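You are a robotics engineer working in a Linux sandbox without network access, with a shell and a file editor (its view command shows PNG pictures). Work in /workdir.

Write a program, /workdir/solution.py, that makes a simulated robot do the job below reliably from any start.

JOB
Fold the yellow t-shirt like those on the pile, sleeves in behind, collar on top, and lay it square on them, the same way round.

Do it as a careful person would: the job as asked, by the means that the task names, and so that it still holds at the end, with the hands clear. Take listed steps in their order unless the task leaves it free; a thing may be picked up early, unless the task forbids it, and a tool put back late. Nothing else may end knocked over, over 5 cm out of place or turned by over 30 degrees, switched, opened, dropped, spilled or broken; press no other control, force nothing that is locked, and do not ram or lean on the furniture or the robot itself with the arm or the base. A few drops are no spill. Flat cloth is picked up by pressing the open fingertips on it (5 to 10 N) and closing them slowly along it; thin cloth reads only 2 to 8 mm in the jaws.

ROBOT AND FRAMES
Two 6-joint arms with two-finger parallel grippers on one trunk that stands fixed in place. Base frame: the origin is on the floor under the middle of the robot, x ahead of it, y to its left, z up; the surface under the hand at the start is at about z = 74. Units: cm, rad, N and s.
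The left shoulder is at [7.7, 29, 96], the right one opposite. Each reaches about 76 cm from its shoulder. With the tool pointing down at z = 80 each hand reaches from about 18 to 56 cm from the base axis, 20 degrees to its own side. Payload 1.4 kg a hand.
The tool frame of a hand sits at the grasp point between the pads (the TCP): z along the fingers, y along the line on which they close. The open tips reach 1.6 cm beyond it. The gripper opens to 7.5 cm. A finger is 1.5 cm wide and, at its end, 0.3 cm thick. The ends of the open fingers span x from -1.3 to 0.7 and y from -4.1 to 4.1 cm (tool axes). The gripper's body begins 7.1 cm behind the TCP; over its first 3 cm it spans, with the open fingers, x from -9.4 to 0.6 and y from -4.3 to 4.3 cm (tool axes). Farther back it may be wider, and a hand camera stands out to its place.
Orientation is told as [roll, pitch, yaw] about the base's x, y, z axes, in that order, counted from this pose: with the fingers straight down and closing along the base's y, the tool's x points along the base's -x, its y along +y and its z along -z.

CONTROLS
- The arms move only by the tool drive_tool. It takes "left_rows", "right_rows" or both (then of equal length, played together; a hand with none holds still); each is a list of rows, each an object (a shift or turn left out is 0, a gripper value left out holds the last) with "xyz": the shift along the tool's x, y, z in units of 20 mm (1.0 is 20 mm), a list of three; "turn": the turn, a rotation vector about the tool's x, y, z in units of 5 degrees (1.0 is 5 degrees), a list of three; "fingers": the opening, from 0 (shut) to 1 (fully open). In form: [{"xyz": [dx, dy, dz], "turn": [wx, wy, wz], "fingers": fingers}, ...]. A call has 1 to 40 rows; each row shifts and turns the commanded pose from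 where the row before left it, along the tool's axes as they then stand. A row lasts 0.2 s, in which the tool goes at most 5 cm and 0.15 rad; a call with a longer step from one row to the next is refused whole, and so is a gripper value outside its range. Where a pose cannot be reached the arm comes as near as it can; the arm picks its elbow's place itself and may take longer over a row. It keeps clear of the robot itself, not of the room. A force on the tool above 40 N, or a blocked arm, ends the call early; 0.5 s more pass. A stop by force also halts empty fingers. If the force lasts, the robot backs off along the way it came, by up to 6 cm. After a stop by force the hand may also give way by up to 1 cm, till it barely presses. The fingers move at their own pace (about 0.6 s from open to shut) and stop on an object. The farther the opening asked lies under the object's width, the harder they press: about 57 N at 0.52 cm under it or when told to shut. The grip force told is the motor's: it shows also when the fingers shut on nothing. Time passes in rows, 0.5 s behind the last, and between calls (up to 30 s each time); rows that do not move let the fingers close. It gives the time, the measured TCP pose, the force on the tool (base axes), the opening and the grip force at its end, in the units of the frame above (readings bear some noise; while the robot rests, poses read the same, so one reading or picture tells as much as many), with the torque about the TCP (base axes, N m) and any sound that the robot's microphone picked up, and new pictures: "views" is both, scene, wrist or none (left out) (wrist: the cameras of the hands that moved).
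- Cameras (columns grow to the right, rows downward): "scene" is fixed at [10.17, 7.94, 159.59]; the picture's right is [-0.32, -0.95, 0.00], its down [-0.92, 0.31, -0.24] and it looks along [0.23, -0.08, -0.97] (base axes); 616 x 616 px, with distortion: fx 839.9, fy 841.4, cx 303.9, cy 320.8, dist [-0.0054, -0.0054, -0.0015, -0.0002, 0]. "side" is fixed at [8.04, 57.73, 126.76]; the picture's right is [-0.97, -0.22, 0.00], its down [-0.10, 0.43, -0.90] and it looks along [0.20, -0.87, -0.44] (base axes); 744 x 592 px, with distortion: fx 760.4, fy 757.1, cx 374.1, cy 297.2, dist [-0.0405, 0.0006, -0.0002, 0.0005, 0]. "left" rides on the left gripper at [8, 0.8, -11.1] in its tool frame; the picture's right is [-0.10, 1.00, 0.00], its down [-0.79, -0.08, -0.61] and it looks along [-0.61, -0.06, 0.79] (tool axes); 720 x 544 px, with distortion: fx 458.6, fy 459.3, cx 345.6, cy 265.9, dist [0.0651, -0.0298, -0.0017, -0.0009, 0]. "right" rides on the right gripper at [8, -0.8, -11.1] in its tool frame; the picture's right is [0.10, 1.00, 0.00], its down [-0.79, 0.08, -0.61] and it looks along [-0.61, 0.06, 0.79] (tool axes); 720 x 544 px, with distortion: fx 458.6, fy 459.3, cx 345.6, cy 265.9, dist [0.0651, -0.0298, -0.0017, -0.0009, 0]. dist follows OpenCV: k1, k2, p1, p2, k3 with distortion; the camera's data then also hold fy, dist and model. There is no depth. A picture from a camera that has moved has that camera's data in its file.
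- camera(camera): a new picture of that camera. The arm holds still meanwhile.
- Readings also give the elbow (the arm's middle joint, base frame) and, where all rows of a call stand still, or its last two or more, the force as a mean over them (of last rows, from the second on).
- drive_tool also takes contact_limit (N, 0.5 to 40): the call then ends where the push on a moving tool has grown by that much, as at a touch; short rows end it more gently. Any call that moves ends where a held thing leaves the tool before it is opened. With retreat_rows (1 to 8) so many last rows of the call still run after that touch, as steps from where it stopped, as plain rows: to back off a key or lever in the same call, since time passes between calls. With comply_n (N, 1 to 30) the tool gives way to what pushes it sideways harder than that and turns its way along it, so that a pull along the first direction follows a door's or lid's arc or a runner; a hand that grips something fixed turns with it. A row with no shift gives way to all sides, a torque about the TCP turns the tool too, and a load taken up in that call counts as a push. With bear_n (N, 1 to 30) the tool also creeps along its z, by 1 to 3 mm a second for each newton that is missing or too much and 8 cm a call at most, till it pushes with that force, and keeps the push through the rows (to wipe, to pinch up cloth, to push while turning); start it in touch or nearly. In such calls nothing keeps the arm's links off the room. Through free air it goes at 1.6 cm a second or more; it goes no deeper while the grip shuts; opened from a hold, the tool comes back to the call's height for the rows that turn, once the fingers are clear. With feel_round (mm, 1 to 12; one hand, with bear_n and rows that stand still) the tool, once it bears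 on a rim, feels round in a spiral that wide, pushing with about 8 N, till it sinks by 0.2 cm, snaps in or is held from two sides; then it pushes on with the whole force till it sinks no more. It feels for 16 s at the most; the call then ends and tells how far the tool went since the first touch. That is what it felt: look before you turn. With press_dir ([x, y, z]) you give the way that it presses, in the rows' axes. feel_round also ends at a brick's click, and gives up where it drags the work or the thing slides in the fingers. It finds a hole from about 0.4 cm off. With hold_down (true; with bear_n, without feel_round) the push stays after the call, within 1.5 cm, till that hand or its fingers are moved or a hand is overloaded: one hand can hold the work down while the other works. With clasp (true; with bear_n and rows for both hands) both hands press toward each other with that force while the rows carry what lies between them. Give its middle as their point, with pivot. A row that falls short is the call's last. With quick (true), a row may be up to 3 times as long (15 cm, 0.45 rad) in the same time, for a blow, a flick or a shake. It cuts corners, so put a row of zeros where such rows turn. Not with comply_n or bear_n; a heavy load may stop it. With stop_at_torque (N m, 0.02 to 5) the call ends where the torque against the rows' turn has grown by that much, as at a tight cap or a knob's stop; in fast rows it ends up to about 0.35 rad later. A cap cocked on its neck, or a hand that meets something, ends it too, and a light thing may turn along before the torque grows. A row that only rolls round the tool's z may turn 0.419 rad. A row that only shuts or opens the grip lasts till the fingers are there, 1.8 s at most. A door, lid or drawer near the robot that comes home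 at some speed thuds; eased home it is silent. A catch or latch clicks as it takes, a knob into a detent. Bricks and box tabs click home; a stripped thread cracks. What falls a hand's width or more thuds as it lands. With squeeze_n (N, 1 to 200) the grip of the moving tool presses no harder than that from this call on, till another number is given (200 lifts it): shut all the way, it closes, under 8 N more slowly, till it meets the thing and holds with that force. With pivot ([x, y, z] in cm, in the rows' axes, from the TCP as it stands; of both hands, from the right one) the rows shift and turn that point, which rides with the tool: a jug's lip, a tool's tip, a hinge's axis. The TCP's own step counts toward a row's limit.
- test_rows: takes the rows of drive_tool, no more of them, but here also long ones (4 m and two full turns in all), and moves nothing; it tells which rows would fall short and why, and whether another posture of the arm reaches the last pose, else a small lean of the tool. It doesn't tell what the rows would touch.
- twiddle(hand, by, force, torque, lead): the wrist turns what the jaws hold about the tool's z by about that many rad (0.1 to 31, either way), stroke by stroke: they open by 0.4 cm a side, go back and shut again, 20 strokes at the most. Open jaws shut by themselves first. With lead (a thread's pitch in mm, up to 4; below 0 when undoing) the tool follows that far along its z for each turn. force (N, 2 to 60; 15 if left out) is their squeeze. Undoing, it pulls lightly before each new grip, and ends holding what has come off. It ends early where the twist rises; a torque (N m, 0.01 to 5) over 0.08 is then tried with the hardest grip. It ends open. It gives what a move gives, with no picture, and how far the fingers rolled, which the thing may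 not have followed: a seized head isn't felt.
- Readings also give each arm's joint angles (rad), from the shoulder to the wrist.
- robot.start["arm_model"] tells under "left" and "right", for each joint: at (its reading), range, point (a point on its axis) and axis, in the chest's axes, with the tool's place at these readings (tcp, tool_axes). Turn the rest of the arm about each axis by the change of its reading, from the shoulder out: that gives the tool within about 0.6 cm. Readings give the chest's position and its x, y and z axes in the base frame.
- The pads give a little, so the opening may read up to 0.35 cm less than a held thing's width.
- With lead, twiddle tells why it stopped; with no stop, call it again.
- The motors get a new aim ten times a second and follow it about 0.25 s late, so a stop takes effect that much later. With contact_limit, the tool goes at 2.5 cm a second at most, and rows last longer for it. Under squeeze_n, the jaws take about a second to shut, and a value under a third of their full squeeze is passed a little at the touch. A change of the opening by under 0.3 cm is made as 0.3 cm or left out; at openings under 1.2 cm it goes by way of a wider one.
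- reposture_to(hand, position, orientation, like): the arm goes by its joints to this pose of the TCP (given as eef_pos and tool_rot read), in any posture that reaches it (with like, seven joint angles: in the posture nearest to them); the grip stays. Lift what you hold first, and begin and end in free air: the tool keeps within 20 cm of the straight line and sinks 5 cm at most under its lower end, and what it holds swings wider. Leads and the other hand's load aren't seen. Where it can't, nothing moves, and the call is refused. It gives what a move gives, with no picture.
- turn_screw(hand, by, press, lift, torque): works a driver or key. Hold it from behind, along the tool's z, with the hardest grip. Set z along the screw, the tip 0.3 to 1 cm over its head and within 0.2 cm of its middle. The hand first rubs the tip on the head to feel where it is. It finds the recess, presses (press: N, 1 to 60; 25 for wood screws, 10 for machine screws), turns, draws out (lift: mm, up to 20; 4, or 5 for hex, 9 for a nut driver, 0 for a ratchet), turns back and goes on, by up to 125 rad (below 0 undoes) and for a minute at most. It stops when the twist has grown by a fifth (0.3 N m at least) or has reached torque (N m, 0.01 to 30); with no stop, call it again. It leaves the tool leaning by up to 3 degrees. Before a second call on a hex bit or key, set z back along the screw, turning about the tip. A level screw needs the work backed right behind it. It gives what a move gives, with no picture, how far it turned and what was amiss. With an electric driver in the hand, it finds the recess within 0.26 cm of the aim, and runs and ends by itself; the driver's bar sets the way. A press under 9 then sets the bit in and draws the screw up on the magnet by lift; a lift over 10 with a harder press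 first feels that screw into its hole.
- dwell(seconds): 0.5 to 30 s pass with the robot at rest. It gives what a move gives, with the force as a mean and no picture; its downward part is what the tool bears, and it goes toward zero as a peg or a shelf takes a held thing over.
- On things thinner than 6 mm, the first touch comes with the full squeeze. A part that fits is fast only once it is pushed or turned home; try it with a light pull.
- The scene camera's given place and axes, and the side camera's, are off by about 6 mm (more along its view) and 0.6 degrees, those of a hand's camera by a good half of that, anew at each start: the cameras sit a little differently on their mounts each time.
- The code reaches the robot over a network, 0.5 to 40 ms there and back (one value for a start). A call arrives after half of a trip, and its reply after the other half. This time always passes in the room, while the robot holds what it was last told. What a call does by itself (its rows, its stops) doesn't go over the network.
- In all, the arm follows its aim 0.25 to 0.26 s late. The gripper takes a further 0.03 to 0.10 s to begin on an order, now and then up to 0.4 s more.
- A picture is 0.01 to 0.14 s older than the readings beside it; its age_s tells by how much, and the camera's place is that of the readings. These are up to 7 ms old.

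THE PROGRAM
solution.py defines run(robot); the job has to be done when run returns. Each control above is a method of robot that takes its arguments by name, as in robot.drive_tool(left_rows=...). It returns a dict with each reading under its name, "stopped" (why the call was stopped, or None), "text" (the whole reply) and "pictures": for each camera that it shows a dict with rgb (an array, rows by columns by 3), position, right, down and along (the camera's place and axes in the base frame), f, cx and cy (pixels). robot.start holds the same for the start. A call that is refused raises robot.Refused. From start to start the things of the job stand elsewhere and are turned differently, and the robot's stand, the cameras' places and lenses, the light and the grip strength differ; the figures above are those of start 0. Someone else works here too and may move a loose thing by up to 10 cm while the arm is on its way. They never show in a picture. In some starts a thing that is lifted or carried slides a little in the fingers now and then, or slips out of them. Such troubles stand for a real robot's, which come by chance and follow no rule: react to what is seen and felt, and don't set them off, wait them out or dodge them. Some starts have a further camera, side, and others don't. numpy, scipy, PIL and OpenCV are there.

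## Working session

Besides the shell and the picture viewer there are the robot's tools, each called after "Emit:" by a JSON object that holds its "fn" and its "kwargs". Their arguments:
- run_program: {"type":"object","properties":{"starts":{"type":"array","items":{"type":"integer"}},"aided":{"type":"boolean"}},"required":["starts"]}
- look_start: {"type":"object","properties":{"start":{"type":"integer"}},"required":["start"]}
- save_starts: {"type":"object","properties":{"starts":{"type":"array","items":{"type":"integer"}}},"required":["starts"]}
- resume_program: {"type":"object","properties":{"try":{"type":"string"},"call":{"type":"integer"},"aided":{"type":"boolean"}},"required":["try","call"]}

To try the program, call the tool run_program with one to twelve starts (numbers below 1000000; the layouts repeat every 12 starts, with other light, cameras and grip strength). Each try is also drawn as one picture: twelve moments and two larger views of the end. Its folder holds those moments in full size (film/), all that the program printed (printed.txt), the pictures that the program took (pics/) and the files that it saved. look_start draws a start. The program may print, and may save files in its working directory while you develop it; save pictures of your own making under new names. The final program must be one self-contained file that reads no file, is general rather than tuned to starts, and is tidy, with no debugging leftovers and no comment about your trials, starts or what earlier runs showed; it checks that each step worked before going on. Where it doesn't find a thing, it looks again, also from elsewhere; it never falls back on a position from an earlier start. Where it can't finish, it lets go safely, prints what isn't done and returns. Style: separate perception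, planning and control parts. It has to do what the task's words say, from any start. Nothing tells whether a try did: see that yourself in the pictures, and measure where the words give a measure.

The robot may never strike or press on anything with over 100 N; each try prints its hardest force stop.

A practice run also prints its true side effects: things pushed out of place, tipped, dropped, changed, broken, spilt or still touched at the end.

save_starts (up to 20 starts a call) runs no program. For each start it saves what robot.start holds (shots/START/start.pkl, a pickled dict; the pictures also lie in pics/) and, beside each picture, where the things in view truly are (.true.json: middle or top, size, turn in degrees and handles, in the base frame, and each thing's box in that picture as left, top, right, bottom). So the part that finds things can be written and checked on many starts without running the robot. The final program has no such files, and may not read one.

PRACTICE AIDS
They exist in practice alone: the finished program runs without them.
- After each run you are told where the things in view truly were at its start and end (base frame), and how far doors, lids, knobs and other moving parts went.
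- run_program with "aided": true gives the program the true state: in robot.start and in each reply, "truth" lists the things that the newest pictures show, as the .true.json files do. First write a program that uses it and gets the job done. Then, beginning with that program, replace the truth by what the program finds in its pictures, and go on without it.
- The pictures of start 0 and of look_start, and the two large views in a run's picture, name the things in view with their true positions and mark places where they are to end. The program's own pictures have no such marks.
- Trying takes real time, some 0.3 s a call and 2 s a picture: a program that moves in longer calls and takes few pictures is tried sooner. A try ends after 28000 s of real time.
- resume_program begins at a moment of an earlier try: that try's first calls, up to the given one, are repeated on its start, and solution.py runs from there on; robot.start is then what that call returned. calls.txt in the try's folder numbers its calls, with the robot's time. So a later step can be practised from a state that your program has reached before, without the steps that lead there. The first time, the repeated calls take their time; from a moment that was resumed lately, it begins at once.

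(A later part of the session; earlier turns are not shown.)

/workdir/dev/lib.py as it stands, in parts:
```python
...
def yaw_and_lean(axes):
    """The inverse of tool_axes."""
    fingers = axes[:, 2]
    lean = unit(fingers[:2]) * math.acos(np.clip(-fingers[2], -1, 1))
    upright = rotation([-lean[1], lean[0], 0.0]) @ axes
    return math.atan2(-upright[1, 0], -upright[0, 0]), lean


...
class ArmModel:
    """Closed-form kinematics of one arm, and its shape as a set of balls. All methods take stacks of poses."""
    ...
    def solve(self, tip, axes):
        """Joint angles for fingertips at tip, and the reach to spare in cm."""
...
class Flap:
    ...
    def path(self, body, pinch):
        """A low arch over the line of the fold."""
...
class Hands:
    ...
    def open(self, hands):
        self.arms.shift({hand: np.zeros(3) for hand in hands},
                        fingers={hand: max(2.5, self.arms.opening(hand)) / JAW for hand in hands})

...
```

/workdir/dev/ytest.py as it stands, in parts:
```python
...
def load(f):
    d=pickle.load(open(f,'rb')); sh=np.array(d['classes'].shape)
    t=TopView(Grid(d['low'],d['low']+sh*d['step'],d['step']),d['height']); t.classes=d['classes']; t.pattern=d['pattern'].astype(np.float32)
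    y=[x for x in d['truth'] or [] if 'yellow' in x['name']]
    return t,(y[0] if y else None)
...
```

View /workdir/v/a.jpg

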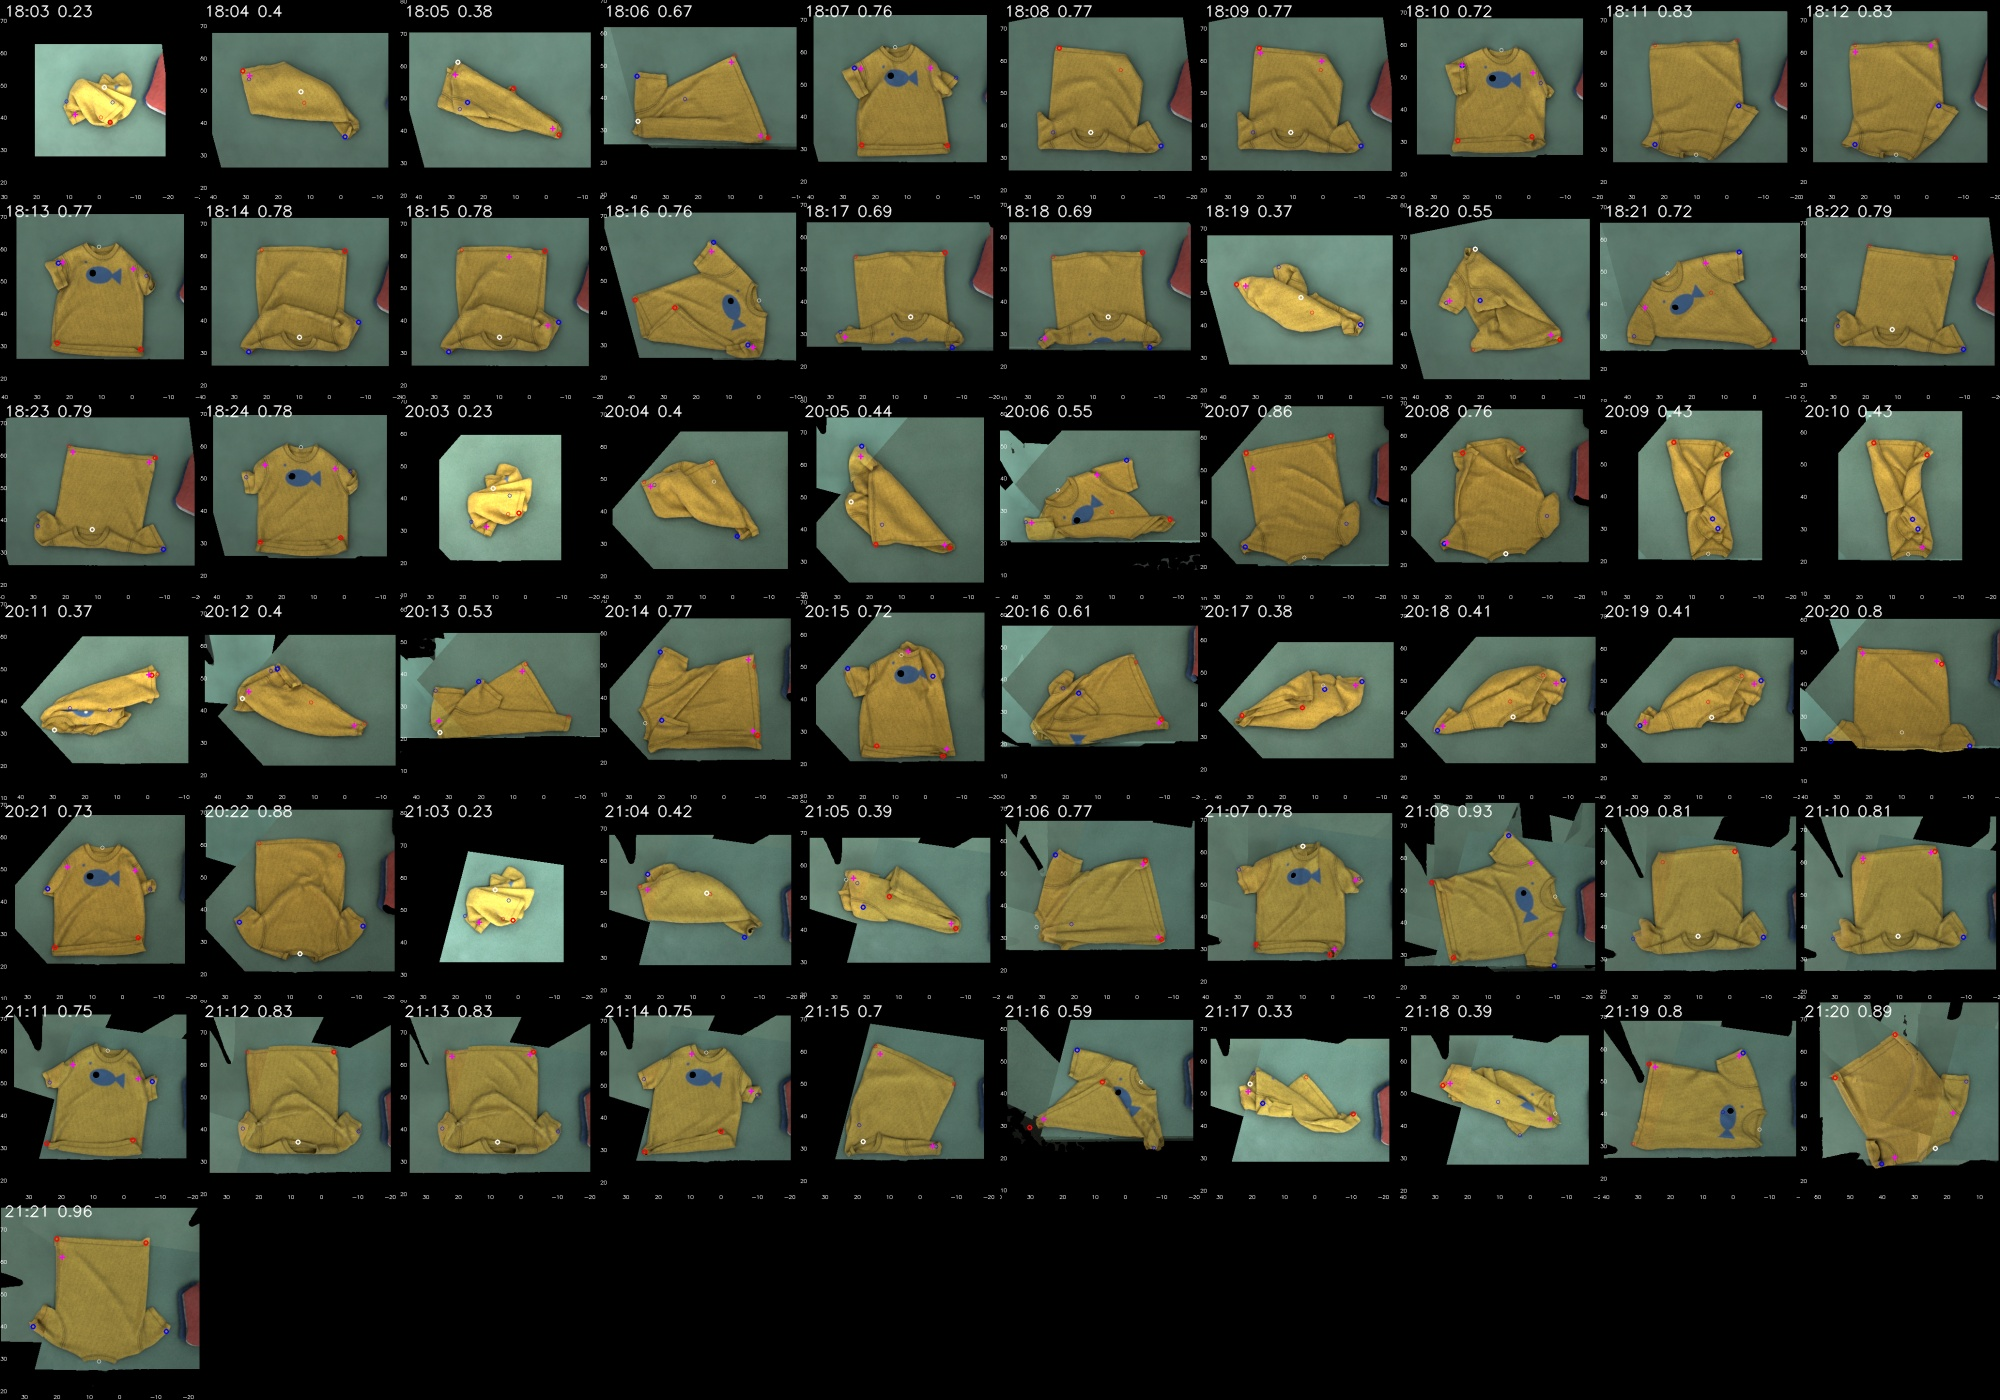

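```bash
cd /workdir && grep -n -B14 -A8 "ended early" runs/080_start12/log.txt | cut -c1-260 | head -60; echo ------; grep -n -B7 -A3 "ended early" runs/080_start13/log.txt | cut -c1-260
```

```text
576-t=818.1 (11s) r:[53.7 -8.4 75.2] e[-0. -0. -0.7] 1.3d F[ 2. 2. -0.] w0.21  
577-t=819.5 (5s) r:[53.7 -8.7 75.1] e[ 0. -0.3 -0.6] 1.5d F[-0. -1. 2.] w2.48  
578-t=821.7 (7s) r:[52.1 -5.3 81.3] e[-0.1 -0.1 -0.7] 1.4d F[ 4. 3. -1.] w2.48  
579-  FLAP [-13.  -14.1]
580-  pinch {'left': (array([54.9, 11.6]), 0.0, array([6., 0.]))} 0.02
581-t=825.8 (2s) r:[ 28.5 -43.7 100. ] e[0.5 0.3 0. ] 0.6d F[ 1. 1. -1.] w7.46  
582-t=830.0 (3s) l:[54.9 13.2 78.4] e[ 0.1 -0.1 -0.4] 2.0d F[-4. 1. 1.] w3.33  
583-t=830.8 (0s) l:[54.7 13.2 78.6] e[-0.1 -0. -0.2] 1.3d F[-6. 2. 1.] w3.33  
584-  close left [-0.6  0.4] 0.76
585-t=832.0 (2s) l:[55.5 13.1 76.7] e[ 0.2 0.1 -0.1] 1.1d F[-4. 1. 0.] w3.33  
586-t=836.4 (11s) l:[55.8 11.9 74.2] e[0.3 0.6 0. ] 1.7d F[-4. 3. 6.] w0.07  
587-  weak left 0.07
588-t=837.3 (3s) l:[55.8 11.9 74.2] e[0.4 0.6 0. ] 1.8d F[-4. 4. 7.] w2.48  
589-t=840.6 (11s) l:[49.9 13.6 71.4] e[0. 0. 0.] 0.0d F[-13.  5. 21.] w2.48 stopped in row 2 (left hand): the force on the tool passed its limit at 87 N (th 
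590:  TROUBLE a move ended early: stopped in row 2 (left hand): the force on the tool passed its limit at 87 N (the readings are from after the stop); the commanded pose is now the measured one
591-t=841.3 (3s) l:[49.9 13.6 71.5] e[-0. -0.  0.2] 0.0d F[ 0. 0. -2.] w2.48  
592-t=842.5 (1s) l:[48.5 14. 70.5] e[0. 0. 0.] 0.0d F[-4. 1. -2.] w2.48 stopped in row 3 (left hand): the force on the tool passed its limit at 40 N (th 
593-STEP spread t 842.5 call 546
594-  TEST left hand would fall short: row 1 (row 1: joint 4 at its end (1 is at the shoulder); short by 3.3 cm and 0.07 rad; another posture of the arm reaches the last pose)
595-  TEST left hand would fall short: row 1, 2, 4, 5 (row 1: joint 4 at its end (1 is at the shoulder); short by 2.6 cm and 0.122 rad; another posture of the arm reaches the last pose)
596-  TEST left hand would fall short: row 1, 2, 4 (row 1: joint 4 at its end (1 is at the shoulder); short by 2.1 cm and 0.122 rad; another posture of the arm reaches the last pose)
597-  TROUBLE no safe way for the arms
598-STEP spread t 842.5 call 549
------
175-t=276.2 (32s) l:[ 54.6 22.7 113.6] e[-0.4 0.1 -0.6] 1.8d F[ 1. -1. 2.] w0.28 r:[ 55.  1.4 114.9] e[-0.5 -0.2 -0. ] 1.7d F[-1. 1. 0.] w0.16  
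176-t=277.0 (3s) l:[ 54.7 23. 113.6] e[-0.2 -0.1 -0.6] 2.0d F[ 2. -2. 2.] w0.28 r:[ 55.1  0.9 114.4] e[-0.4 -0.1 -0.6] 1.3d F[3. 4. 1.] w0.18  
177-t=277.7 (3s) l:[ 54.7 23.3 113.4] e[-0.2 -0.3 -0.6] 2.0d F[ 3. -4. 2.] w0.28 r:[ 55.1  0.5 114.5] e[-0.5 0.1 -0.5] 1.3d F[4. 4. 2.] w0.18  
178-t=278.5 (3s) l:[ 54.7 23.7 113.4] e[-0.1 -0.5 -0.6] 2.5d F[ 3. -5. 2.] w0.28 r:[ 54.9  0.1 114.7] e[-0.6 0.3 -0.4] 1.7d F[5. 4. 2.] w0.16  
179-t=279.2 (3s) l:[ 54.6 23.9 113.2] e[-0.2 -1. -0.7] 3.5d F[ 4. -5. 2.] w0.28 r:[ 54.8 -0.3 114.7] e[-0.7 0.4 -0.4] 2.2d F[5. 7. 3.] w0.16  
180-  GAP 20.8 25.7
181-t=283.2 (24s) l:[33. 24.4 88.7] e[0. 0. 0.] 0.0d F[ 2. 0. -0.] w0.25 r:[32.8 0.4 88.8] e[0. 0. 0.] 0.0d F[-0. -1. 1.] w0.0 stopped in row 15 (right hand): the held thing left the tool; the commanded pose 
182:  TROUBLE a move ended early: stopped in row 15 (right hand): the held thing left the tool; the commanded pose is now the measured one
183-t=284.1 (4s) r:[32.8 0.4 88.8] e[ 0. -0. -0.] 0.0d F[ 1. -0. 0.] w2.51  
184-t=286.0 (8s) r:[32.9 0.6 94.9] e[ 0.1 0.2 -0.3] 0.8d F[ 0. 0. -0.] w2.51  
185-t=290.5 (22s) r:[ 28.2 -44.2 99.9] e[ 0.2 -0.2 -0.1] 0.9d F[-1. 1. -2.] w7.5  
--
523-t=775.5 (2s) l:[ 63.2 31.3 116.1] e[-0.1 0.1 -0.6] 1.3d F[ 2. -1. -1.] w0.23 r:[ 63.1 -13. 115.8] e[-0.1 0.3 -0.7] 1.6d F[4. 2. 3.] w0.23  
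524-t=776.2 (2s) l:[ 63.2 31.6 116.1] e[-0.1 -0.2 -0.6] 1.7d F[ 2. -1. -1.] w0.23 r:[ 63.1 -13.5 115.8] e[-0.1 0.3 -0.6] 1.6d F[5. 2. 2.] w0.23  
525-t=777.0 (2s) l:[ 63.3 32.1 116.3] e[-0.1 -0.3 -0.4] 1.9d F[-2. -2. -2.] w0.23 r:[ 63.1 -14. 115.8] e[-0.1 0.5 -0.6] 1.7d F[5. 4. 2.] w0.23  
526-t=777.7 (2s) l:[ 63.2 32.5 116.3] e[-0.1 -0.5 -0.4] 2.0d F[-0. -2. -1.] w0.23 r:[ 63.1 -14.4 115.7] e[-0.1 0.7 -0.7] 2.0d F[4. 4. 2.] w0.23  
527-  GAP 32.3 48.0
528-  violation 1.41
529-t=783.5 (20s) l:[30.6 31.7 79.1] e[0. 0. 0.] 0.0d F[ 0. -1. 1.] w0.23 r:[ 29.7 -13.4 80. ] e[0. 0. 0.] 0.0d F[-4. 3. 7.] w0.23 stopped in row 22 (right hand): the force on the tool passed its limit at 40 N ( 
530:  TROUBLE a move ended early: stopped in row 22 (right hand): the force on the tool passed its limit at 40 N (the readings are from after the stop); the commanded pose is now the measured one
531-t=784.5 (4s) l:[29.8 31.8 79.3] e[-0.7 0.1 0.1] 2.0d F[-1. 0. 1.] w2.53 r:[ 29.8 -13.9 80. ] e[ 0.1 -0.5 -0. ] 1.0d F[-2. -0. 0.] w2.53  
532-t=786.3 (2s) l:[30.1 31.7 85.3] e[-0.4 -0. -0.2] 1.8d F[ 0. 1. -1.] w2.53 r:[ 29.9 -13.9 86. ] e[ 0.2 -0.4 -0.4] 1.4d F[ 1. -1. -1.] w2.53  
533-STEP spread t 786.3 call 496
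```

```bash
cd /workdir && grep -n -B7 -A3 "ended early" runs/080_start15/log.txt runs/080_start23/log.txt -h | cut -c1-300; for s in 19 22; do echo ---- $s; grep -n -m1 -B12 -A8 "no safe way" runs/080_start$s/log.txt | cut -c1-250; done;  echo ---- 23; grep -n -m2 -B9 -A1 "no safe way" runs/080_start23/log.txt | cut -c1-250
```

```text
180-t=264.6 (6s) r:[ 25.1 -11.1 77.3] e[ 0.1 0.1 -0.2] 0.8d F[-1. 0. -2.] w2.48  
181-t=265.7 (6s) r:[ 22.6 -12.1 76.7] e[-0.3 -0.3 -0.1] 0.7d F[ 2. 1. -0.] w5.28  
182-t=269.9 (22s) r:[ 25.2 -10.4 75.1] e[-0.1 0.  0. ] 1.1d F[-1. -1. 1.] w0.0  
183-  weak right 0.0
184-t=270.8 (4s) r:[ 25.1 -10.4 75.1] e[-0.1 0.  0. ] 0.8d F[-1. -2. -0.] w2.48  
185-t=271.7 (4s) r:[ 25.2 -10.3 77.4] e[-0.  0.1 -0.2] 1.0d F[ 1. -0. -0.] w2.48  
186-t=273.5 (6s) l:[48.9 -6.1 74.5] e[0. 0. 0.] 0.0d F[ 4. -2. 2.] w2.48 r:[ 25. -10.5 77.4] e[0. 0. 0.] 0.0d F[-1. 0. -2.] w2.48  {'left hand out of reach, approached as far as the arm can': "row 1 (row 1: the arm can't take that pose from this posture; short by 0.0 cm and 0.052 rad)"}
187:  TROUBLE a move ended early: row 1 (row 1: the arm can't take that pose from this posture; short by 0.0 cm and 0.052 rad)
188-STEP spread t 273.5 call 192
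189-  violation 0.23
190-t=280.0 (11s) l:[27.4 44.7 99.3] e[-0.4 0.4 -0.4] 0.9d F[-2. -1. -2.] w7.49 r:[ 28.4 -43.9 100.2] e[0.4 0.1 0.2] 0.7d F[-2. -0. -2.] w7.49  
--
579-  close right [ 0.8 -0.4] 0.4
580-t=857.6 (2s) l:[48.4 17.3 76.4] e[-0.  0.2 -0.1] 1.1d F[ 3. -1. -1.] w3.5  
581-t=861.8 (10s) l:[47.8 17.9 74.3] e[ 0.9 -0.2 -0. ] 1.2d F[ 3. -2. 9.] w0.23  
582-t=862.9 (3s) r:[28.3 11.2 76.4] e[ 0. -0.4 -0.1] 0.8d F[0. 0. 1.] w3.27  
583-t=866.9 (14s) r:[28.1 12.8 74.8] e[ 1.2 0.3 -0. ] 2.8d F[ 0. -3. 9.] w0.07  
584-  weak right 0.07
585-t=869.1 (7s) r:[28.5 12.8 75. ] e[0. 0. 0.] 0.0d F[2. 1. 2.] w2.45  {'right hand out of reach, approached as far as the arm can': "row 1 (row 1: the arm can't take that pose from this posture; short by 0.0 cm and 0.052 rad)"}
586:  TROUBLE a move ended early: row 1 (row 1: the arm can't take that pose from this posture; short by 0.0 cm and 0.052 rad)
587-t=870.0 (3s) l:[48.2 17.8 74.3] e[ 1.2 -0.3 0. ] 2.1d F[ 2. -3. 8.] w2.5 r:[28.4 12.8 75. ] e[-0. -0. -0.] 0.0d F[1. 1. 2.] w2.45  
588-t=872.1 (5s) l:[47.5 18.1 80.1] e[ 0.5 0. -0.5] 0.9d F[ 1. -1. -1.] w2.5 r:[27.3 12. 79.8] e[-0.4 -0.3 -0.5] 1.3d F[ 2. 3. -2.] w2.45  
589-STEP spread t 872.1 call 528
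---- 19
212-  violation 1.41
213-t=309.9 (45s) l:[51.5 48.8 77.7] e[-0.2 -0.6 -0.2] 2.0d F[-2. 0. 1.] w0.21 r:[28.4 36. 78.8] e[0.6 0.3 0.2] 2.0d F[-1. -4. 1.] w0.2  
214-t=312.3 (12s) l:[49.9 51.5 75. ] e[-0.3 -0.6 -0.2] 2.0d F[-3. -1. 2.] w0.21 r:[25.3 37.7 75.7] e[0.5 0. 0.4] 2.0d F[2. 2. 2.] w0.21  
215-t=313.2 (5s) l:[51. 52.3 75.3] e[0.7 0.1 0.1] 1.8d F[1. 0. 0.] w2.5 r:[24.7 37.9 76.2] e[-0.1 0.3 1. ] 2.3d F[-2. -5. 4.] w2.5  
216-  violation 2.06
217-  violation 3.99
218-  violation 6.93
219-t=315.1 (8s) l:[51.4 52.5 81. ] e[ 0.7 0.2 -0.1] 2.0d F[-0. 1. -2.] w2.5 r:[24.4 37.5 80.9] e[-0.4 -0.1 -0.3] 0.9d F[ 1. 0. -1.] w2.5  
220-STEP spread t 315.1 call 214
221-  violation 53.16
222-  violation 54.64
223-  violation 58.65
224:  TROUBLE no safe way for the arms
225-STEP spread t 315.1 call 214
226-  violation 53.16
227-  violation 54.64
228-  violation 58.65
229-  TROUBLE no safe way for the arms
230-STEP spread t 315.1 call 214
231-  violation 53.16
232-  violation 54.64
---- 22
373-  option side 132.8 69 0.92
374-  option side 6.2 -86 1.1
375-  option side 35.8 94 1.1
376-  option side 81.9 -112 0.84
377-  option side 93.8 68 0.84
378-  option side 1.9 -84 1.11
379-  option side 24.7 96 1.11
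380-  LAY side (31.5,27.0,340) 22.8
381-  pinch {'left': (array([59.2, 10.6]), -10.0, array([ 27., -14.])), 'right': (array([35.2,  8.2]), -10.0, array([ 34., -25.]))} 1.9
382-  violation 4.35
383-  violation 5.63
384-  violation 7.41
385:  TROUBLE no safe way for the arms
386-STEP spread t 557.7 call 371
387-  T [[73.3, 32.2, 74.2], [62.4, 8.0, 74.3], [33.3, 7.5, 75.1], [51.6, 40.8, 74.6]] [43.4, 26.6, 74.6] 0.8 77.1
388-  SURVEY 16 area 954 t 557.7 cpu 79 real 1448
389-  SEEN ('(49.9,24.8,163) folds[(355, 11.0)] misfit 1.07', -1) (51.8,10.4,161) 0.34 -1
390-  option hem 20.3 -20 0.87
391-  option side 99.9 -111 0.92
392-  option side 132.7 69 0.92
393-  option side 4.4 -86 1.11
---- 23
161-t=257.9 (27s) l:[ 70.3 17.5 118.5] e[-0.  0.1 -0.7] 1.9d F[-5. 1. -2.] w0.23 r:[ 46.2  3.5 118. ] e[-0.1 0. -0.7] 2.0d F[4. 2. 2.] w0.2  
162-t=258.6 (5s) l:[ 71.  17.8 119.7] e[0.2 0.2 0.5] 1.1d F[-4. 1. -3.] w0.23 r:[ 46.1  3.3 118.4] e[ 0.3 0.2 -0.2] 1.1d F[4. 2. 2.] w0.2  
163-t=259.4 (4s) l:[ 71.6 18. 119.6] e[0.2 0. 0.5] 1.2d F[-5. 1. -3.] w0.23 r:[ 45.6  3. 118.6] e[ 0.3 0.1 -0.1] 0.9d F[4. 2. 3.] w0.2  
164-t=260.1 (3s) l:[ 72.  18.3 119.6] e[0.1 0. 0.4] 1.2d F[-5. 0. -2.] w0.23 r:[ 45.2  2.6 118.7] e[0.5 0.1 0.1] 0.9d F[4. 3. 3.] w0.2  
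165-t=260.9 (3s) l:[ 72.6 18.3 119.5] e[ 0.2 -0.2 0.3] 1.4d F[-5. -2. -1.] w0.23 r:[ 44.8  2.4 118.9] e[0.7 0.2 0.3] 1.0d F[5. 3. 3.] w0.2  
166-  GAP 27.7 32.6
167-  violation 2.03
168-  violation 4.35
169-  violation 6.74
170:  TROUBLE no safe way for the arms
171-t=266.9 (26s) r:[ 44.9  2.5 118.8] e[0.7 0.2 0.2] 1.5d F[2. 1. 2.] w2.5  
--
499-t=743.0 (18s) l:[ 70.7 17. 117.8] e[-0.1 -0.2 -0.7] 1.4d F[-4. 0. -3.] w0.17 r:[ 45.  2.7 118.5] e[-0.4 -0.2 -0.6] 0.8d F[0. 0. 1.] w0.2  
500-t=743.8 (3s) l:[ 71.3 17.5 118.2] e[ 0. -0. -0.3] 1.4d F[-6. 2. -3.] w0.17 r:[ 44.8  2.5 118.2] e[-0.1 -0.1 -0.7] 0.9d F[3. 3. 3.] w0.2  
501-t=744.7 (3s) l:[ 71.8 17.8 118.5] e[-0. 0. -0.] 1.4d F[-6. -2. -2.] w0.17 r:[ 44.4  2.2 118.3] e[-0. -0.2 -0.7] 0.9d F[4. 2. 2.] w0.2  
502-t=745.4 (3s) l:[ 72.3 17.9 118.6] e[ 0. -0.2 0.2] 1.4d F[-5. 0. -3.] w0.17 r:[ 44.  1.9 118.4] e[ 0.2 -0.1 -0.6] 0.9d F[4. 2. 3.] w0.2  
503-t=746.2 (2s) l:[ 72.8 18.1 118.7] e[-0. -0.3 0.2] 1.1d F[-7. -0. -4.] w0.17 r:[ 43.5  1.6 118.5] e[ 0.2 -0.2 -0.5] 1.2d F[4. 3. 3.] w0.2  
504-  GAP 28.8 33.9
505-  violation 2.05
506-  violation 41.29
507-  violation 7.21
508:  TROUBLE no safe way for the arms
509-t=750.7 (19s) r:[ 43.6  1.5 118.4] e[ 0.3 -0.2 -0.5] 1.3d F[-0. -1. -1.] w2.5  
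```

```bash
cd /workdir && cat src/a_geometry.py | sed -n 120,270p; ls runs/080_start12 | head -20; sed -n 538,548p runs/080_start12/calls.txt | cut -c1-600
```

```text
    def to_table(self, points):
        points = np.asarray(points, float)
        return self.origin + points[..., :1] * self.axis + points[..., 1:2] * left_of(self.axis)

    def to_local(self, points):
        return (np.asarray(points)[..., :2] - self.origin) @ np.array([self.axis, left_of(self.axis)]).T

    def toward(self, other, part):
        return Frame(self.origin + part * (other.origin - self.origin), self.turn + part * wrap(other.turn - self.turn))


class ArmModel:
    """Closed-form kinematics of one arm, and its shape as a set of balls. All methods take stacks of poses."""

    HINGES = 2, 1, 1, 1, 0, 2        # each joint turns about this axis of its link
    # link (1 upper arm, 2 forearm, 3 wrist, 6 tool), centre in that link's axes, radius
    BALLS = np.array([
        [1, 0.0, 0.0, 17.0, 4.0], [2, 0.0, 0.0, 0.0, 5.1], [2, -4.0, 0.2, 8.1, 4.2], [2, 0.2, 0.8, 15.6, 3.8],
        [3, 3.5, 0.0, -1.0, 3.5], [3, -10.5, 0.0, 8.4, 2.8], [3, -10.5, 0.2, 13.5, 2.0], [3, -11.0, -1.0, 2.5, 2.2],
        [3, -5.0, 0.0, 7.5, 2.0], [3, 0.2, 0.9, 7.5, 1.5],
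        [6, -3.5, 0.0, -11.5, 3.5], [6, -1.5, 3.0, -8.6, 2.0], [6, -1.5, -3.0, -8.6, 2.0],
        [6, -8.5, 4.0, -7.8, 2.0], [6, -8.5, -3.5, -7.8, 2.0], [6, 8.2, 0.0, -13.0, 1.7], [6, 3.0, 0.0, -14.0, 1.5],
        [6, -3.0, 3.5, -3.8, 1.8], [6, -3.0, -3.5, -3.8, 1.8], [6, 0.0, 3.0, 0.0, 1.2], [6, 0.0, -3.0, 0.0, 1.2]])
    RADII = BALLS[:, 4]
    BODY = slice(1, 17)      # from the elbow on, without the fingers
    HAND = slice(4, None)
    FINGERS = slice(17, None)

    def __init__(self, start, hand):
        model = start["arm_model"][hand]
        chest = np.array(start["chest position"])
        point, axis, at = np.array(model["point"]) + chest, np.array(model["axis"]), model["at"]
        forearm = point[4] - point[3]
        wrist = point[5] + axis[5] * ((point[6] - point[5]) @ axis[5])
        crank = at[1] + at[3] - math.atan2(length(forearm[:2]), forearm[2])
        limits = np.delete(np.array(model["range"]), 2, 0).T - [0, 0, crank, -crank, np.pi / 2, 0]
        self.range = np.sort(limits * [-SIDE[hand], 1, 1, 1, -SIDE[hand], -SIDE[hand]], 0)
        self.base = np.r_[point[0, :2], point[1, 2]]
        self.links = np.zeros((6, 3))        # from each joint to the next, and on to the TCP
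        self.links[0, 0] = length(point[1, :2] - point[0, :2])
        self.links[1:4, 2] = length(point[3] - point[1]), length(forearm), length(wrist - point[4])
        self.links[5] = np.array(model["tool_axes"]) @ (np.array(model["tcp"]) + chest - wrist)
        self.errors = np.zeros(6)            # true joint angles less those read
        self.offset = np.zeros(3)            # true place less that which these angles give

    def bearing(self, point):
        return heading(np.asarray(point)[..., :2] - self.base[:2])

    def distance(self, point):
        return length(np.asarray(point)[..., :2] - self.base[:2])

    def solve(self, tip, axes):
        """Joint angles for fingertips at tip, and the reach to spare in cm."""
        upper, fore, neck = self.links[1:4, 2]
        fingers = axes[..., 2]
        wrist = tip - fingertip(axes) - axes @ self.links[5]
        bearing = self.bearing(wrist)
        out = np.stack([np.cos(bearing), np.sin(bearing), 0 * bearing], -1)
        pitch = np.arctan2((fingers * out).sum(-1), fingers[..., 2]) % (2 * np.pi)
        radius = self.distance(wrist) - self.links[0, 0] - neck * np.sin(pitch)
        rise = wrist[..., 2] - self.base[2] - neck * np.cos(pitch)
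        span = np.hypot(radius, rise)
        bend = np.arccos(np.clip((span ** 2 - upper ** 2 - fore ** 2) / (2 * upper * fore), -1, 1))
        shoulder = np.arctan2(radius, rise) - np.arctan2(fore * np.sin(bend), upper + fore * np.cos(bend))
        hinge = np.cos(pitch)[..., None] * out - np.sin(pitch)[..., None] * UP
        roll = np.arctan2((axes[..., 0] * np.cross(fingers, hinge)).sum(-1), (axes[..., 0] * hinge).sum(-1))
        swing = np.arcsin(np.clip((fingers * np.cross(out, UP)).sum(-1), -1, 1))
        return np.stack([bearing, shoulder, bend, pitch - shoulder - bend, swing, roll], -1), upper + fore - span

    def frames(self, joints):
        """Origin and axes of each link, and last of the tool."""
        origin, axes, frames = self.base, np.broadcast_to(np.eye(3), joints.shape[:-1] + (3, 3)), []
        for hinge, link, angle in zip(self.HINGES, self.links, np.moveaxis(joints, -1, 0)):
            i, j, sin, cos = (hinge + 1) % 3, (hinge + 2) % 3, np.sin(angle)[..., None], np.cos(angle)[..., None]
            axes = axes.copy()
            axes[..., i], axes[..., j] = cos * axes[..., i] + sin * axes[..., j], cos * axes[..., j] - sin * axes[..., i]
            frames.append((origin, axes))
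            origin = origin + axes @ link
        return frames + [(origin, axes)]

    def balls(self, joints):
        return np.concatenate([origin[..., None, :] + self.BALLS[self.BALLS[:, 0] == i, 1:4] @ np.swapaxes(axes, -1, -2)
                               for i, (origin, axes) in enumerate(self.frames(joints))], -2)

    def joint_room(self, joints):
        return np.minimum(joints - self.range[0], self.range[1] - joints).min(-1)

    def twists(self, tip, axes):
        """For each joint, the tool's turn and the tip's shift as that joint turns by one rad (one pose)."""
        frames = self.frames(self.solve(tip, axes)[0])
        return np.array([np.r_[link[:, hinge], np.cross(link[:, hinge], tip - origin)]
                         for hinge, (origin, link) in zip(self.HINGES, frames)])


class Grid:
    """Square cells on the table; the first index runs along x, the second along y."""

    def __init__(self, low, high, step):
        self.low, self.step = np.asarray(low, float)[:2], step
        self.shape = tuple(np.round((np.asarray(high)[:2] - self.low) / step).astype(int))

    @classmethod
    def around(cls, centre, radius, step):
        return cls(np.asarray(centre)[:2] - radius, np.asarray(centre)[:2] + radius, step)

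    def points(self):
        return self.place(np.moveaxis(np.indices(self.shape), 0, -1))

    def place(self, cells):
        return self.low + self.step * np.asarray(cells)

    def cells(self, points):
        return (np.asarray(points)[..., :2] - self.low) / self.step

    def read(self, layer, points):
        cells = np.clip(np.round(self.cells(points)).astype(int), 0, np.array(self.shape) - 1)
        return layer[cells[..., 0], cells[..., 1]]

    def sample(self, layer, points):
        """Like read, but between the cells too."""
        cells = self.cells(points)
        values = ndimage.map_coordinates(layer, cells.reshape(-1, 2).T, order=1, mode="nearest", output=float)
        return values.reshape(cells.shape[:-1])

    def fill(self, polygon):
        corners = np.round(self.cells(polygon)[:, ::-1] * 16).astype(np.int32)
        return cv2.fillPoly(np.zeros(self.shape, np.uint8), [corners], 1, shift=4) > 0

    def hull(self, points):
        return self.fill(cv2.convexHull(points.astype(np.float32))[:, 0])

    def outline(self, mask):
        """The outer edge of the mask's largest part, counter-clockwise."""
        contours = cv2.findContours(mask.astype(np.uint8), cv2.RETR_EXTERNAL, cv2.CHAIN_APPROX_NONE)[0]
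        return self.place(max(contours, key=cv2.contourArea)[:, 0, ::-1])

    def depth(self, mask):
        """Distance from the mask's edge: positive inside, negative outside."""
        inside, outside = (cv2.distanceTransform(part.astype(np.uint8), cv2.DIST_L2, 5) for part in (mask, ~mask))
        return (np.clip(inside - 0.5, 0, 1e4) - np.clip(outside - 0.5, 0, 1e4)) * self.step

    def grow(self, mask, by):
        return self.depth(mask) > -by

    def area(self, mask):
        return mask.sum() * self.step ** 2


def largest_part(mask):
    labels, count = ndimage.label(mask)
    return labels == 1 + np.bincount(labels.ravel())[1:].argmax() if count else mask
calls.txt
cmd.jsonl
film
film.png
log.txt
pics
printed.txt
solution.py
state0000.pkl
state0078.pkl
state0094.pkl
state0110.pkl
state0142.pkl
state0165.pkl
state0190.pkl
state0197.pkl
state0225.pkl
state0253.pkl
state0260.pkl
state0288.pkl
538 830.8 s drive_tool
539 830.8 s camera
540 832.0 s drive_tool
541 836.4 s drive_tool
542 837.3 s drive_tool
543 840.6 s drive_tool
544 841.3 s drive_tool
545 841.4 s test_rows
546 842.5 s drive_tool
547 842.8 s test_rows
548 843.0 s test_rows
```

```bash
cd /workdir && python3 tools/build.py lib >/dev/null; cat tools/build.py; cat > /tmp/j.py <<'E'
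import sys,json,pickle,numpy as np
sys.path.insert(0,'/workdir/dev'); sys.path.insert(0,'/workdir')
from lib import *
np.set_printoptions(precision=2,suppress=True,linewidth=200)
for s,h,t0,t1 in ((12,'left',829,843),(15,'left',250,274),(23,'right',860,870)):
    st=pickle.load(open(f'/workdir/dev/models/{s}.pkl','rb')); m=ArmModel(st,h); print(m.range, m.links[1:4,2])
    for l in open(f'/workdir/runs/080_start{s}/cmd.jsonl'):
        e=json.loads(l)
        if t0<e['t']<t1:
            tip,ax=map(np.array,e['sent'][h]); j,sp=m.solve(tip,ax); print(s,e['t'],tip,j,round(sp,1),np.degrees(np.r_[yaw_and_lean(ax)[0],yaw_and_lean(ax)[1]]))
E
python3 /tmp/j.py
```

```text
"""build.py dev [exp.py | python text] | lib | final"""
import sys,glob,re,os
src=''.join(open(f).read() for f in sorted(glob.glob('/workdir/src/*.py')))
if sys.argv[1]=='final':
    src=''.join(l for l in src.splitlines(True) if not l.rstrip().endswith('# DEV'))
    open('/workdir/solution.py','w').write(src)
else:
    src="import sys; sys.path.insert(0,'/workdir/dev')\nfrom devtools import *\n"+src
    open('/workdir/dev/lib.py','w').write(src)
    src+='''
_run=run
def run(robot):
    import traceback
    try: _run(robot)
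    except Exception: log(traceback.format_exc()[-900:]); print('EXC')
    log('END cpu',round(time.process_time()),'real',round(time.time()-T0))
'''
    for a in sys.argv[2:]: src+='\n'+(open(a).read() if os.path.exists(a) else a)+'\n'
    if sys.argv[1]=='dev': open('/workdir/solution.py','w').write(src)
[[-3.02 -1.54 -0.21 -1.3  -1.54 -2.06]
 [ 2.58  2.06  2.81  1.78  1.54  2.06]] [26.4  25.22  7.4 ]
12 830.0 [54.84 12.71 79.18] [-0.32  1.17  0.45  1.35 -0.05 -0.43] 1.3 [ 6.21 10.16 -0.35]
12 830.8 [54.84 12.71 79.18] [-0.32  1.17  0.45  1.35 -0.05 -0.43] 1.3 [ 6.21 10.16 -0.35]
12 832.0 [55.38 12.44 77.11] [-0.32  1.23  0.41  1.33 -0.05 -0.43] 1.1 [ 6.21 10.16 -0.36]
12 836.4 [55.41 10.74 74.55] [-0.35  1.31  0.35  1.31 -0.05 -0.46] 0.8 [ 6.22 10.14 -0.48]
12 837.3 [55.41 10.74 74.55] [-0.35  1.31  0.35  1.31 -0.05 -0.46] 0.8 [ 6.22 10.14 -0.48]
12 840.6 [49.84 13.21 71.21] [-0.3   1.57  0.    1.7   0.11 -0.36] -0.0 [ 4.31 -8.86 -3.69]
12 841.3 [49.84 13.21 71.22] [-0.3   1.57  0.    1.7   0.11 -0.36] -0.0 [ 4.31 -8.86 -3.69]
12 842.5 [48.4  13.6  70.23] [-0.32  1.53  0.14  1.65  0.06 -0.36] 0.1 [  2.46 -10.91   0.21]
[[-3.02 -1.54 -0.21 -1.3  -1.54 -2.06]
 [ 2.58  2.06  2.81  1.78  1.54  2.06]] [26.4  25.22  7.4 ]
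15 250.4 [47.33 -5.51 75.  ] [-0.56  1.1   0.85  0.93  0.71  1.23] 4.6 [-108.34  -10.77  -41.46]
15 251.7 [47.33 -5.51 75.  ] [-0.56  1.1   0.85  0.93  0.71  1.23] 4.6 [-108.34  -10.77  -41.46]
15 255.6 [47.33 -5.51 75.  ] [-0.56  1.1   0.85  0.93  0.71  1.23] 4.6 [-108.34  -10.77  -41.46]
15 256.6 [47.33 -5.51 75.  ] [-0.56  1.1   0.85  0.93  0.71  1.23] 4.6 [-108.34  -10.77  -41.46]
15 257.5 [47.33 -5.51 75.  ] [-0.56  1.1   0.85  0.93  0.71  1.23] 4.6 [-108.34  -10.77  -41.46]
15 258.6 [47.33 -5.51 75.  ] [-0.56  1.1   0.85  0.93  0.71  1.23] 4.6 [-108.34  -10.77  -41.46]
15 262.8 [47.33 -5.51 75.  ] [-0.56  1.1   0.85  0.93  0.71  1.23] 4.6 [-108.34  -10.77  -41.46]
15 263.7 [47.33 -5.51 75.  ] [-0.56  1.1   0.85  0.93  0.71  1.23] 4.6 [-108.34  -10.77  -41.46]
15 264.6 [47.33 -5.51 75.  ] [-0.56  1.1   0.85  0.93  0.71  1.23] 4.6 [-108.34  -10.77  -41.46]
15 265.7 [47.33 -5.51 75.  ] [-0.56  1.1   0.85  0.93  0.71  1.23] 4.6 [-108.34  -10.77  -41.46]
15 269.9 [47.33 -5.51 75.  ] [-0.56  1.1   0.85  0.93  0.71  1.23] 4.6 [-108.34  -10.77  -41.46]
15 270.8 [47.33 -5.51 75.  ] [-0.56  1.1   0.85  0.93  0.71  1.23] 4.6 [-108.34  -10.77  -41.46]
15 271.7 [47.33 -5.51 75.  ] [-0.56  1.1   0.85  0.93  0.71  1.23] 4.6 [-108.34  -10.77  -41.46]
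15 273.5 [48.41 -6.57 75.24] [-0.55  1.11  0.84  0.86  0.74  1.24] 4.5 [-110.05   -9.76  -44.87]
[[-2.58 -1.54 -0.21 -1.3  -1.54 -2.06]
 [ 3.02  2.06  2.81  1.78  1.54  2.06]] [26.4  25.23  7.4 ]
23 861.8 [28.67 11.98 79.15] [1.1  0.63 1.52 0.45 0.1  0.1 ] 14.2 [56.05 19.29 24.96]
23 862.9 [28.71 12.35 76.85] [1.11 0.69 1.52 0.39 0.1  0.1 ] 14.2 [56.05 19.29 24.97]
23 866.9 [27.33 13.29 75.13] [1.15 0.74 1.52 0.34 0.12 0.13] 14.2 [56.05 19.3  25.04]
23 869.1 [28.9  13.62 75.4 ] [1.14 0.74 1.52 0.29 0.17 0.12] 14.2 [55.24 23.06 25.82]
```

```bash
cd /workdir && W=200 S=70 C=10 K=2:17 python3 tools/tops.py 080 22 23; grep -h -E "LAY|FLAT" runs/080_start22/log.txt | head -14; grep -h -E "LAY|FLAT" runs/080_start23/log.txt | head -24 | tr '\n' ';'; for s in 12 13 14 15 16 17 18 19 20 21; do echo; echo $s; grep -h -E "LAY (side|hem|should|apex|ends)" runs/080_start$s/log.txt | sort | uniq | sed 's/  LAY//' | tr '\n' ';'; done
```

```text
  LAY tip (42.0,9.0,80)
  LAY tip (42.0,9.0,80)
  LAY ends (34.5,34.5,350) 8.1
  LAY apex (42.0,46.5,310) 23.0
  LAY tip (42.0,9.0,80)
  LAY tip (42.0,9.0,80)
  LAY ends (34.5,34.5,350) 8.1
  LAY shoulders (39.0,27.0,340) 9.5
  FLAT (51.2,23.0,162) folds[] misfit 0.82 [36. 37.] None
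  LAY apex (34.5,31.5,340) 23.4
  LAY shoulders (39.0,27.0,340) 9.5
  FLAT (51.9,24.1,166) folds[] misfit 1.80 [50.  8.] None
  LAY side (31.5,27.0,340) 22.8
  LAY side (31.5,27.0,340) 22.8
  LAY tip (25.5,40.5,300);  LAY tip (25.5,40.5,300);  LAY ends (25.5,31.5,0) 1.6;  LAY ends (25.5,31.5,0) 1.6;  LAY side (37.5,46.5,300) 16.4;  LAY tip (25.5,40.5,300);  LAY tip (25.5,40.5,300);  LAY ends (25.5,31.5,0) 1.6;  LAY apex (25.5,24.0,0) 3.3;  LAY side (24.0,16.5,0) 14.7;  LAY shoulders (28.5,19.5,0) 4.3;  FLAT (39.9,22.1,188) folds[] misfit 1.37 [31. 55.] None;  LAY apex (27.0,30.0,350) 6.0;  LAY tip (25.5,40.5,300);  LAY tip (25.5,40.5,300);  LAY ends (25.5,31.5,0) 1.6;  LAY side (30.0,24.0,340) 28.2;  LAY side (37.5,46.5,300) 16.4;  LAY tip (25.5,40.5,300);  LAY tip (25.5,40.5,300);  LAY ends (25.5,31.5,0) 1.6;  LAY side (39.0,45.0,310) 11.9;  LAY side (39.0,45.0,310) 11.9;  LAY side (39.0,45.0,310) 11.9;
12
 apex (25.5,6.0,0) 1.3; ends (25.5,6.0,0) 0.5; hem (25.5,1.5,0) 0.7; shoulders (28.5,0.0,0) 2.4; side (27.0,-7.5,10) 19.5; side (30.0,19.5,330) 6.5;
13
 apex (25.5,10.5,0) 1.4; apex (25.5,9.0,0) 1.3; ends (25.5,15.0,0) 0.6; hem (25.5,12.0,0) 0.9; shoulders (28.5,10.5,0) 3.1; shoulders (28.5,12.0,0) 3.1; side (30.0,21.0,330) 7.2;
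14
 apex (25.5,7.5,0) 1.3; ends (25.5,13.5,0) 0.5; side (30.0,21.0,330) 6.7;
15
 apex (25.5,6.0,0) 1.3; apex (25.5,6.0,0) 1.4; ends (27.0,12.0,0) 0.6; hem (25.5,3.0,0) 0.7; shoulders (28.5,4.5,0) 2.6; side (37.5,45.0,300) 12.9;
16
 apex (27.0,0.0,0) 1.4; ends (30.0,6.0,350) 0.7; hem (25.5,1.5,0) 0.7; shoulders (28.5,0.0,0) 2.4; side (25.5,-3.0,0) 7.9;
17
 apex (25.5,-6.0,0) 1.2; ends (25.5,0.0,0) 0.4; hem (25.5,-1.5,0) 0.7; shoulders (28.5,0.0,0) 2.4; side (25.5,3.0,0) 7.4; side (27.0,-3.0,0) 6.3;
18
 apex (30.0,10.5,0) 2.2; apex (31.5,15.0,350) 3.0; ends (30.0,16.5,0) 1.2; hem (30.0,12.0,0) 1.1; shoulders (33.0,10.5,0) 3.4;
19
 apex (25.5,7.5,0) 1.3; ends (25.5,13.5,0) 0.5; hem (25.5,9.0,0) 0.7; side (37.5,45.0,300) 13.1;
20
 apex (25.5,6.0,0) 1.3; ends (25.5,13.5,0) 0.6; hem (25.5,9.0,0) 0.7; shoulders (28.5,6.0,0) 2.7;
21
 apex (30.0,6.0,0) 3.1; apex (31.5,6.0,0) 2.3; ends (31.5,12.0,0) 1.1; hem (31.5,9.0,0) 1.2; shoulders (34.5,7.5,0) 3.4; side (28.5,3.0,0) 7.8; side (39.0,46.5,300) 13.6;
```

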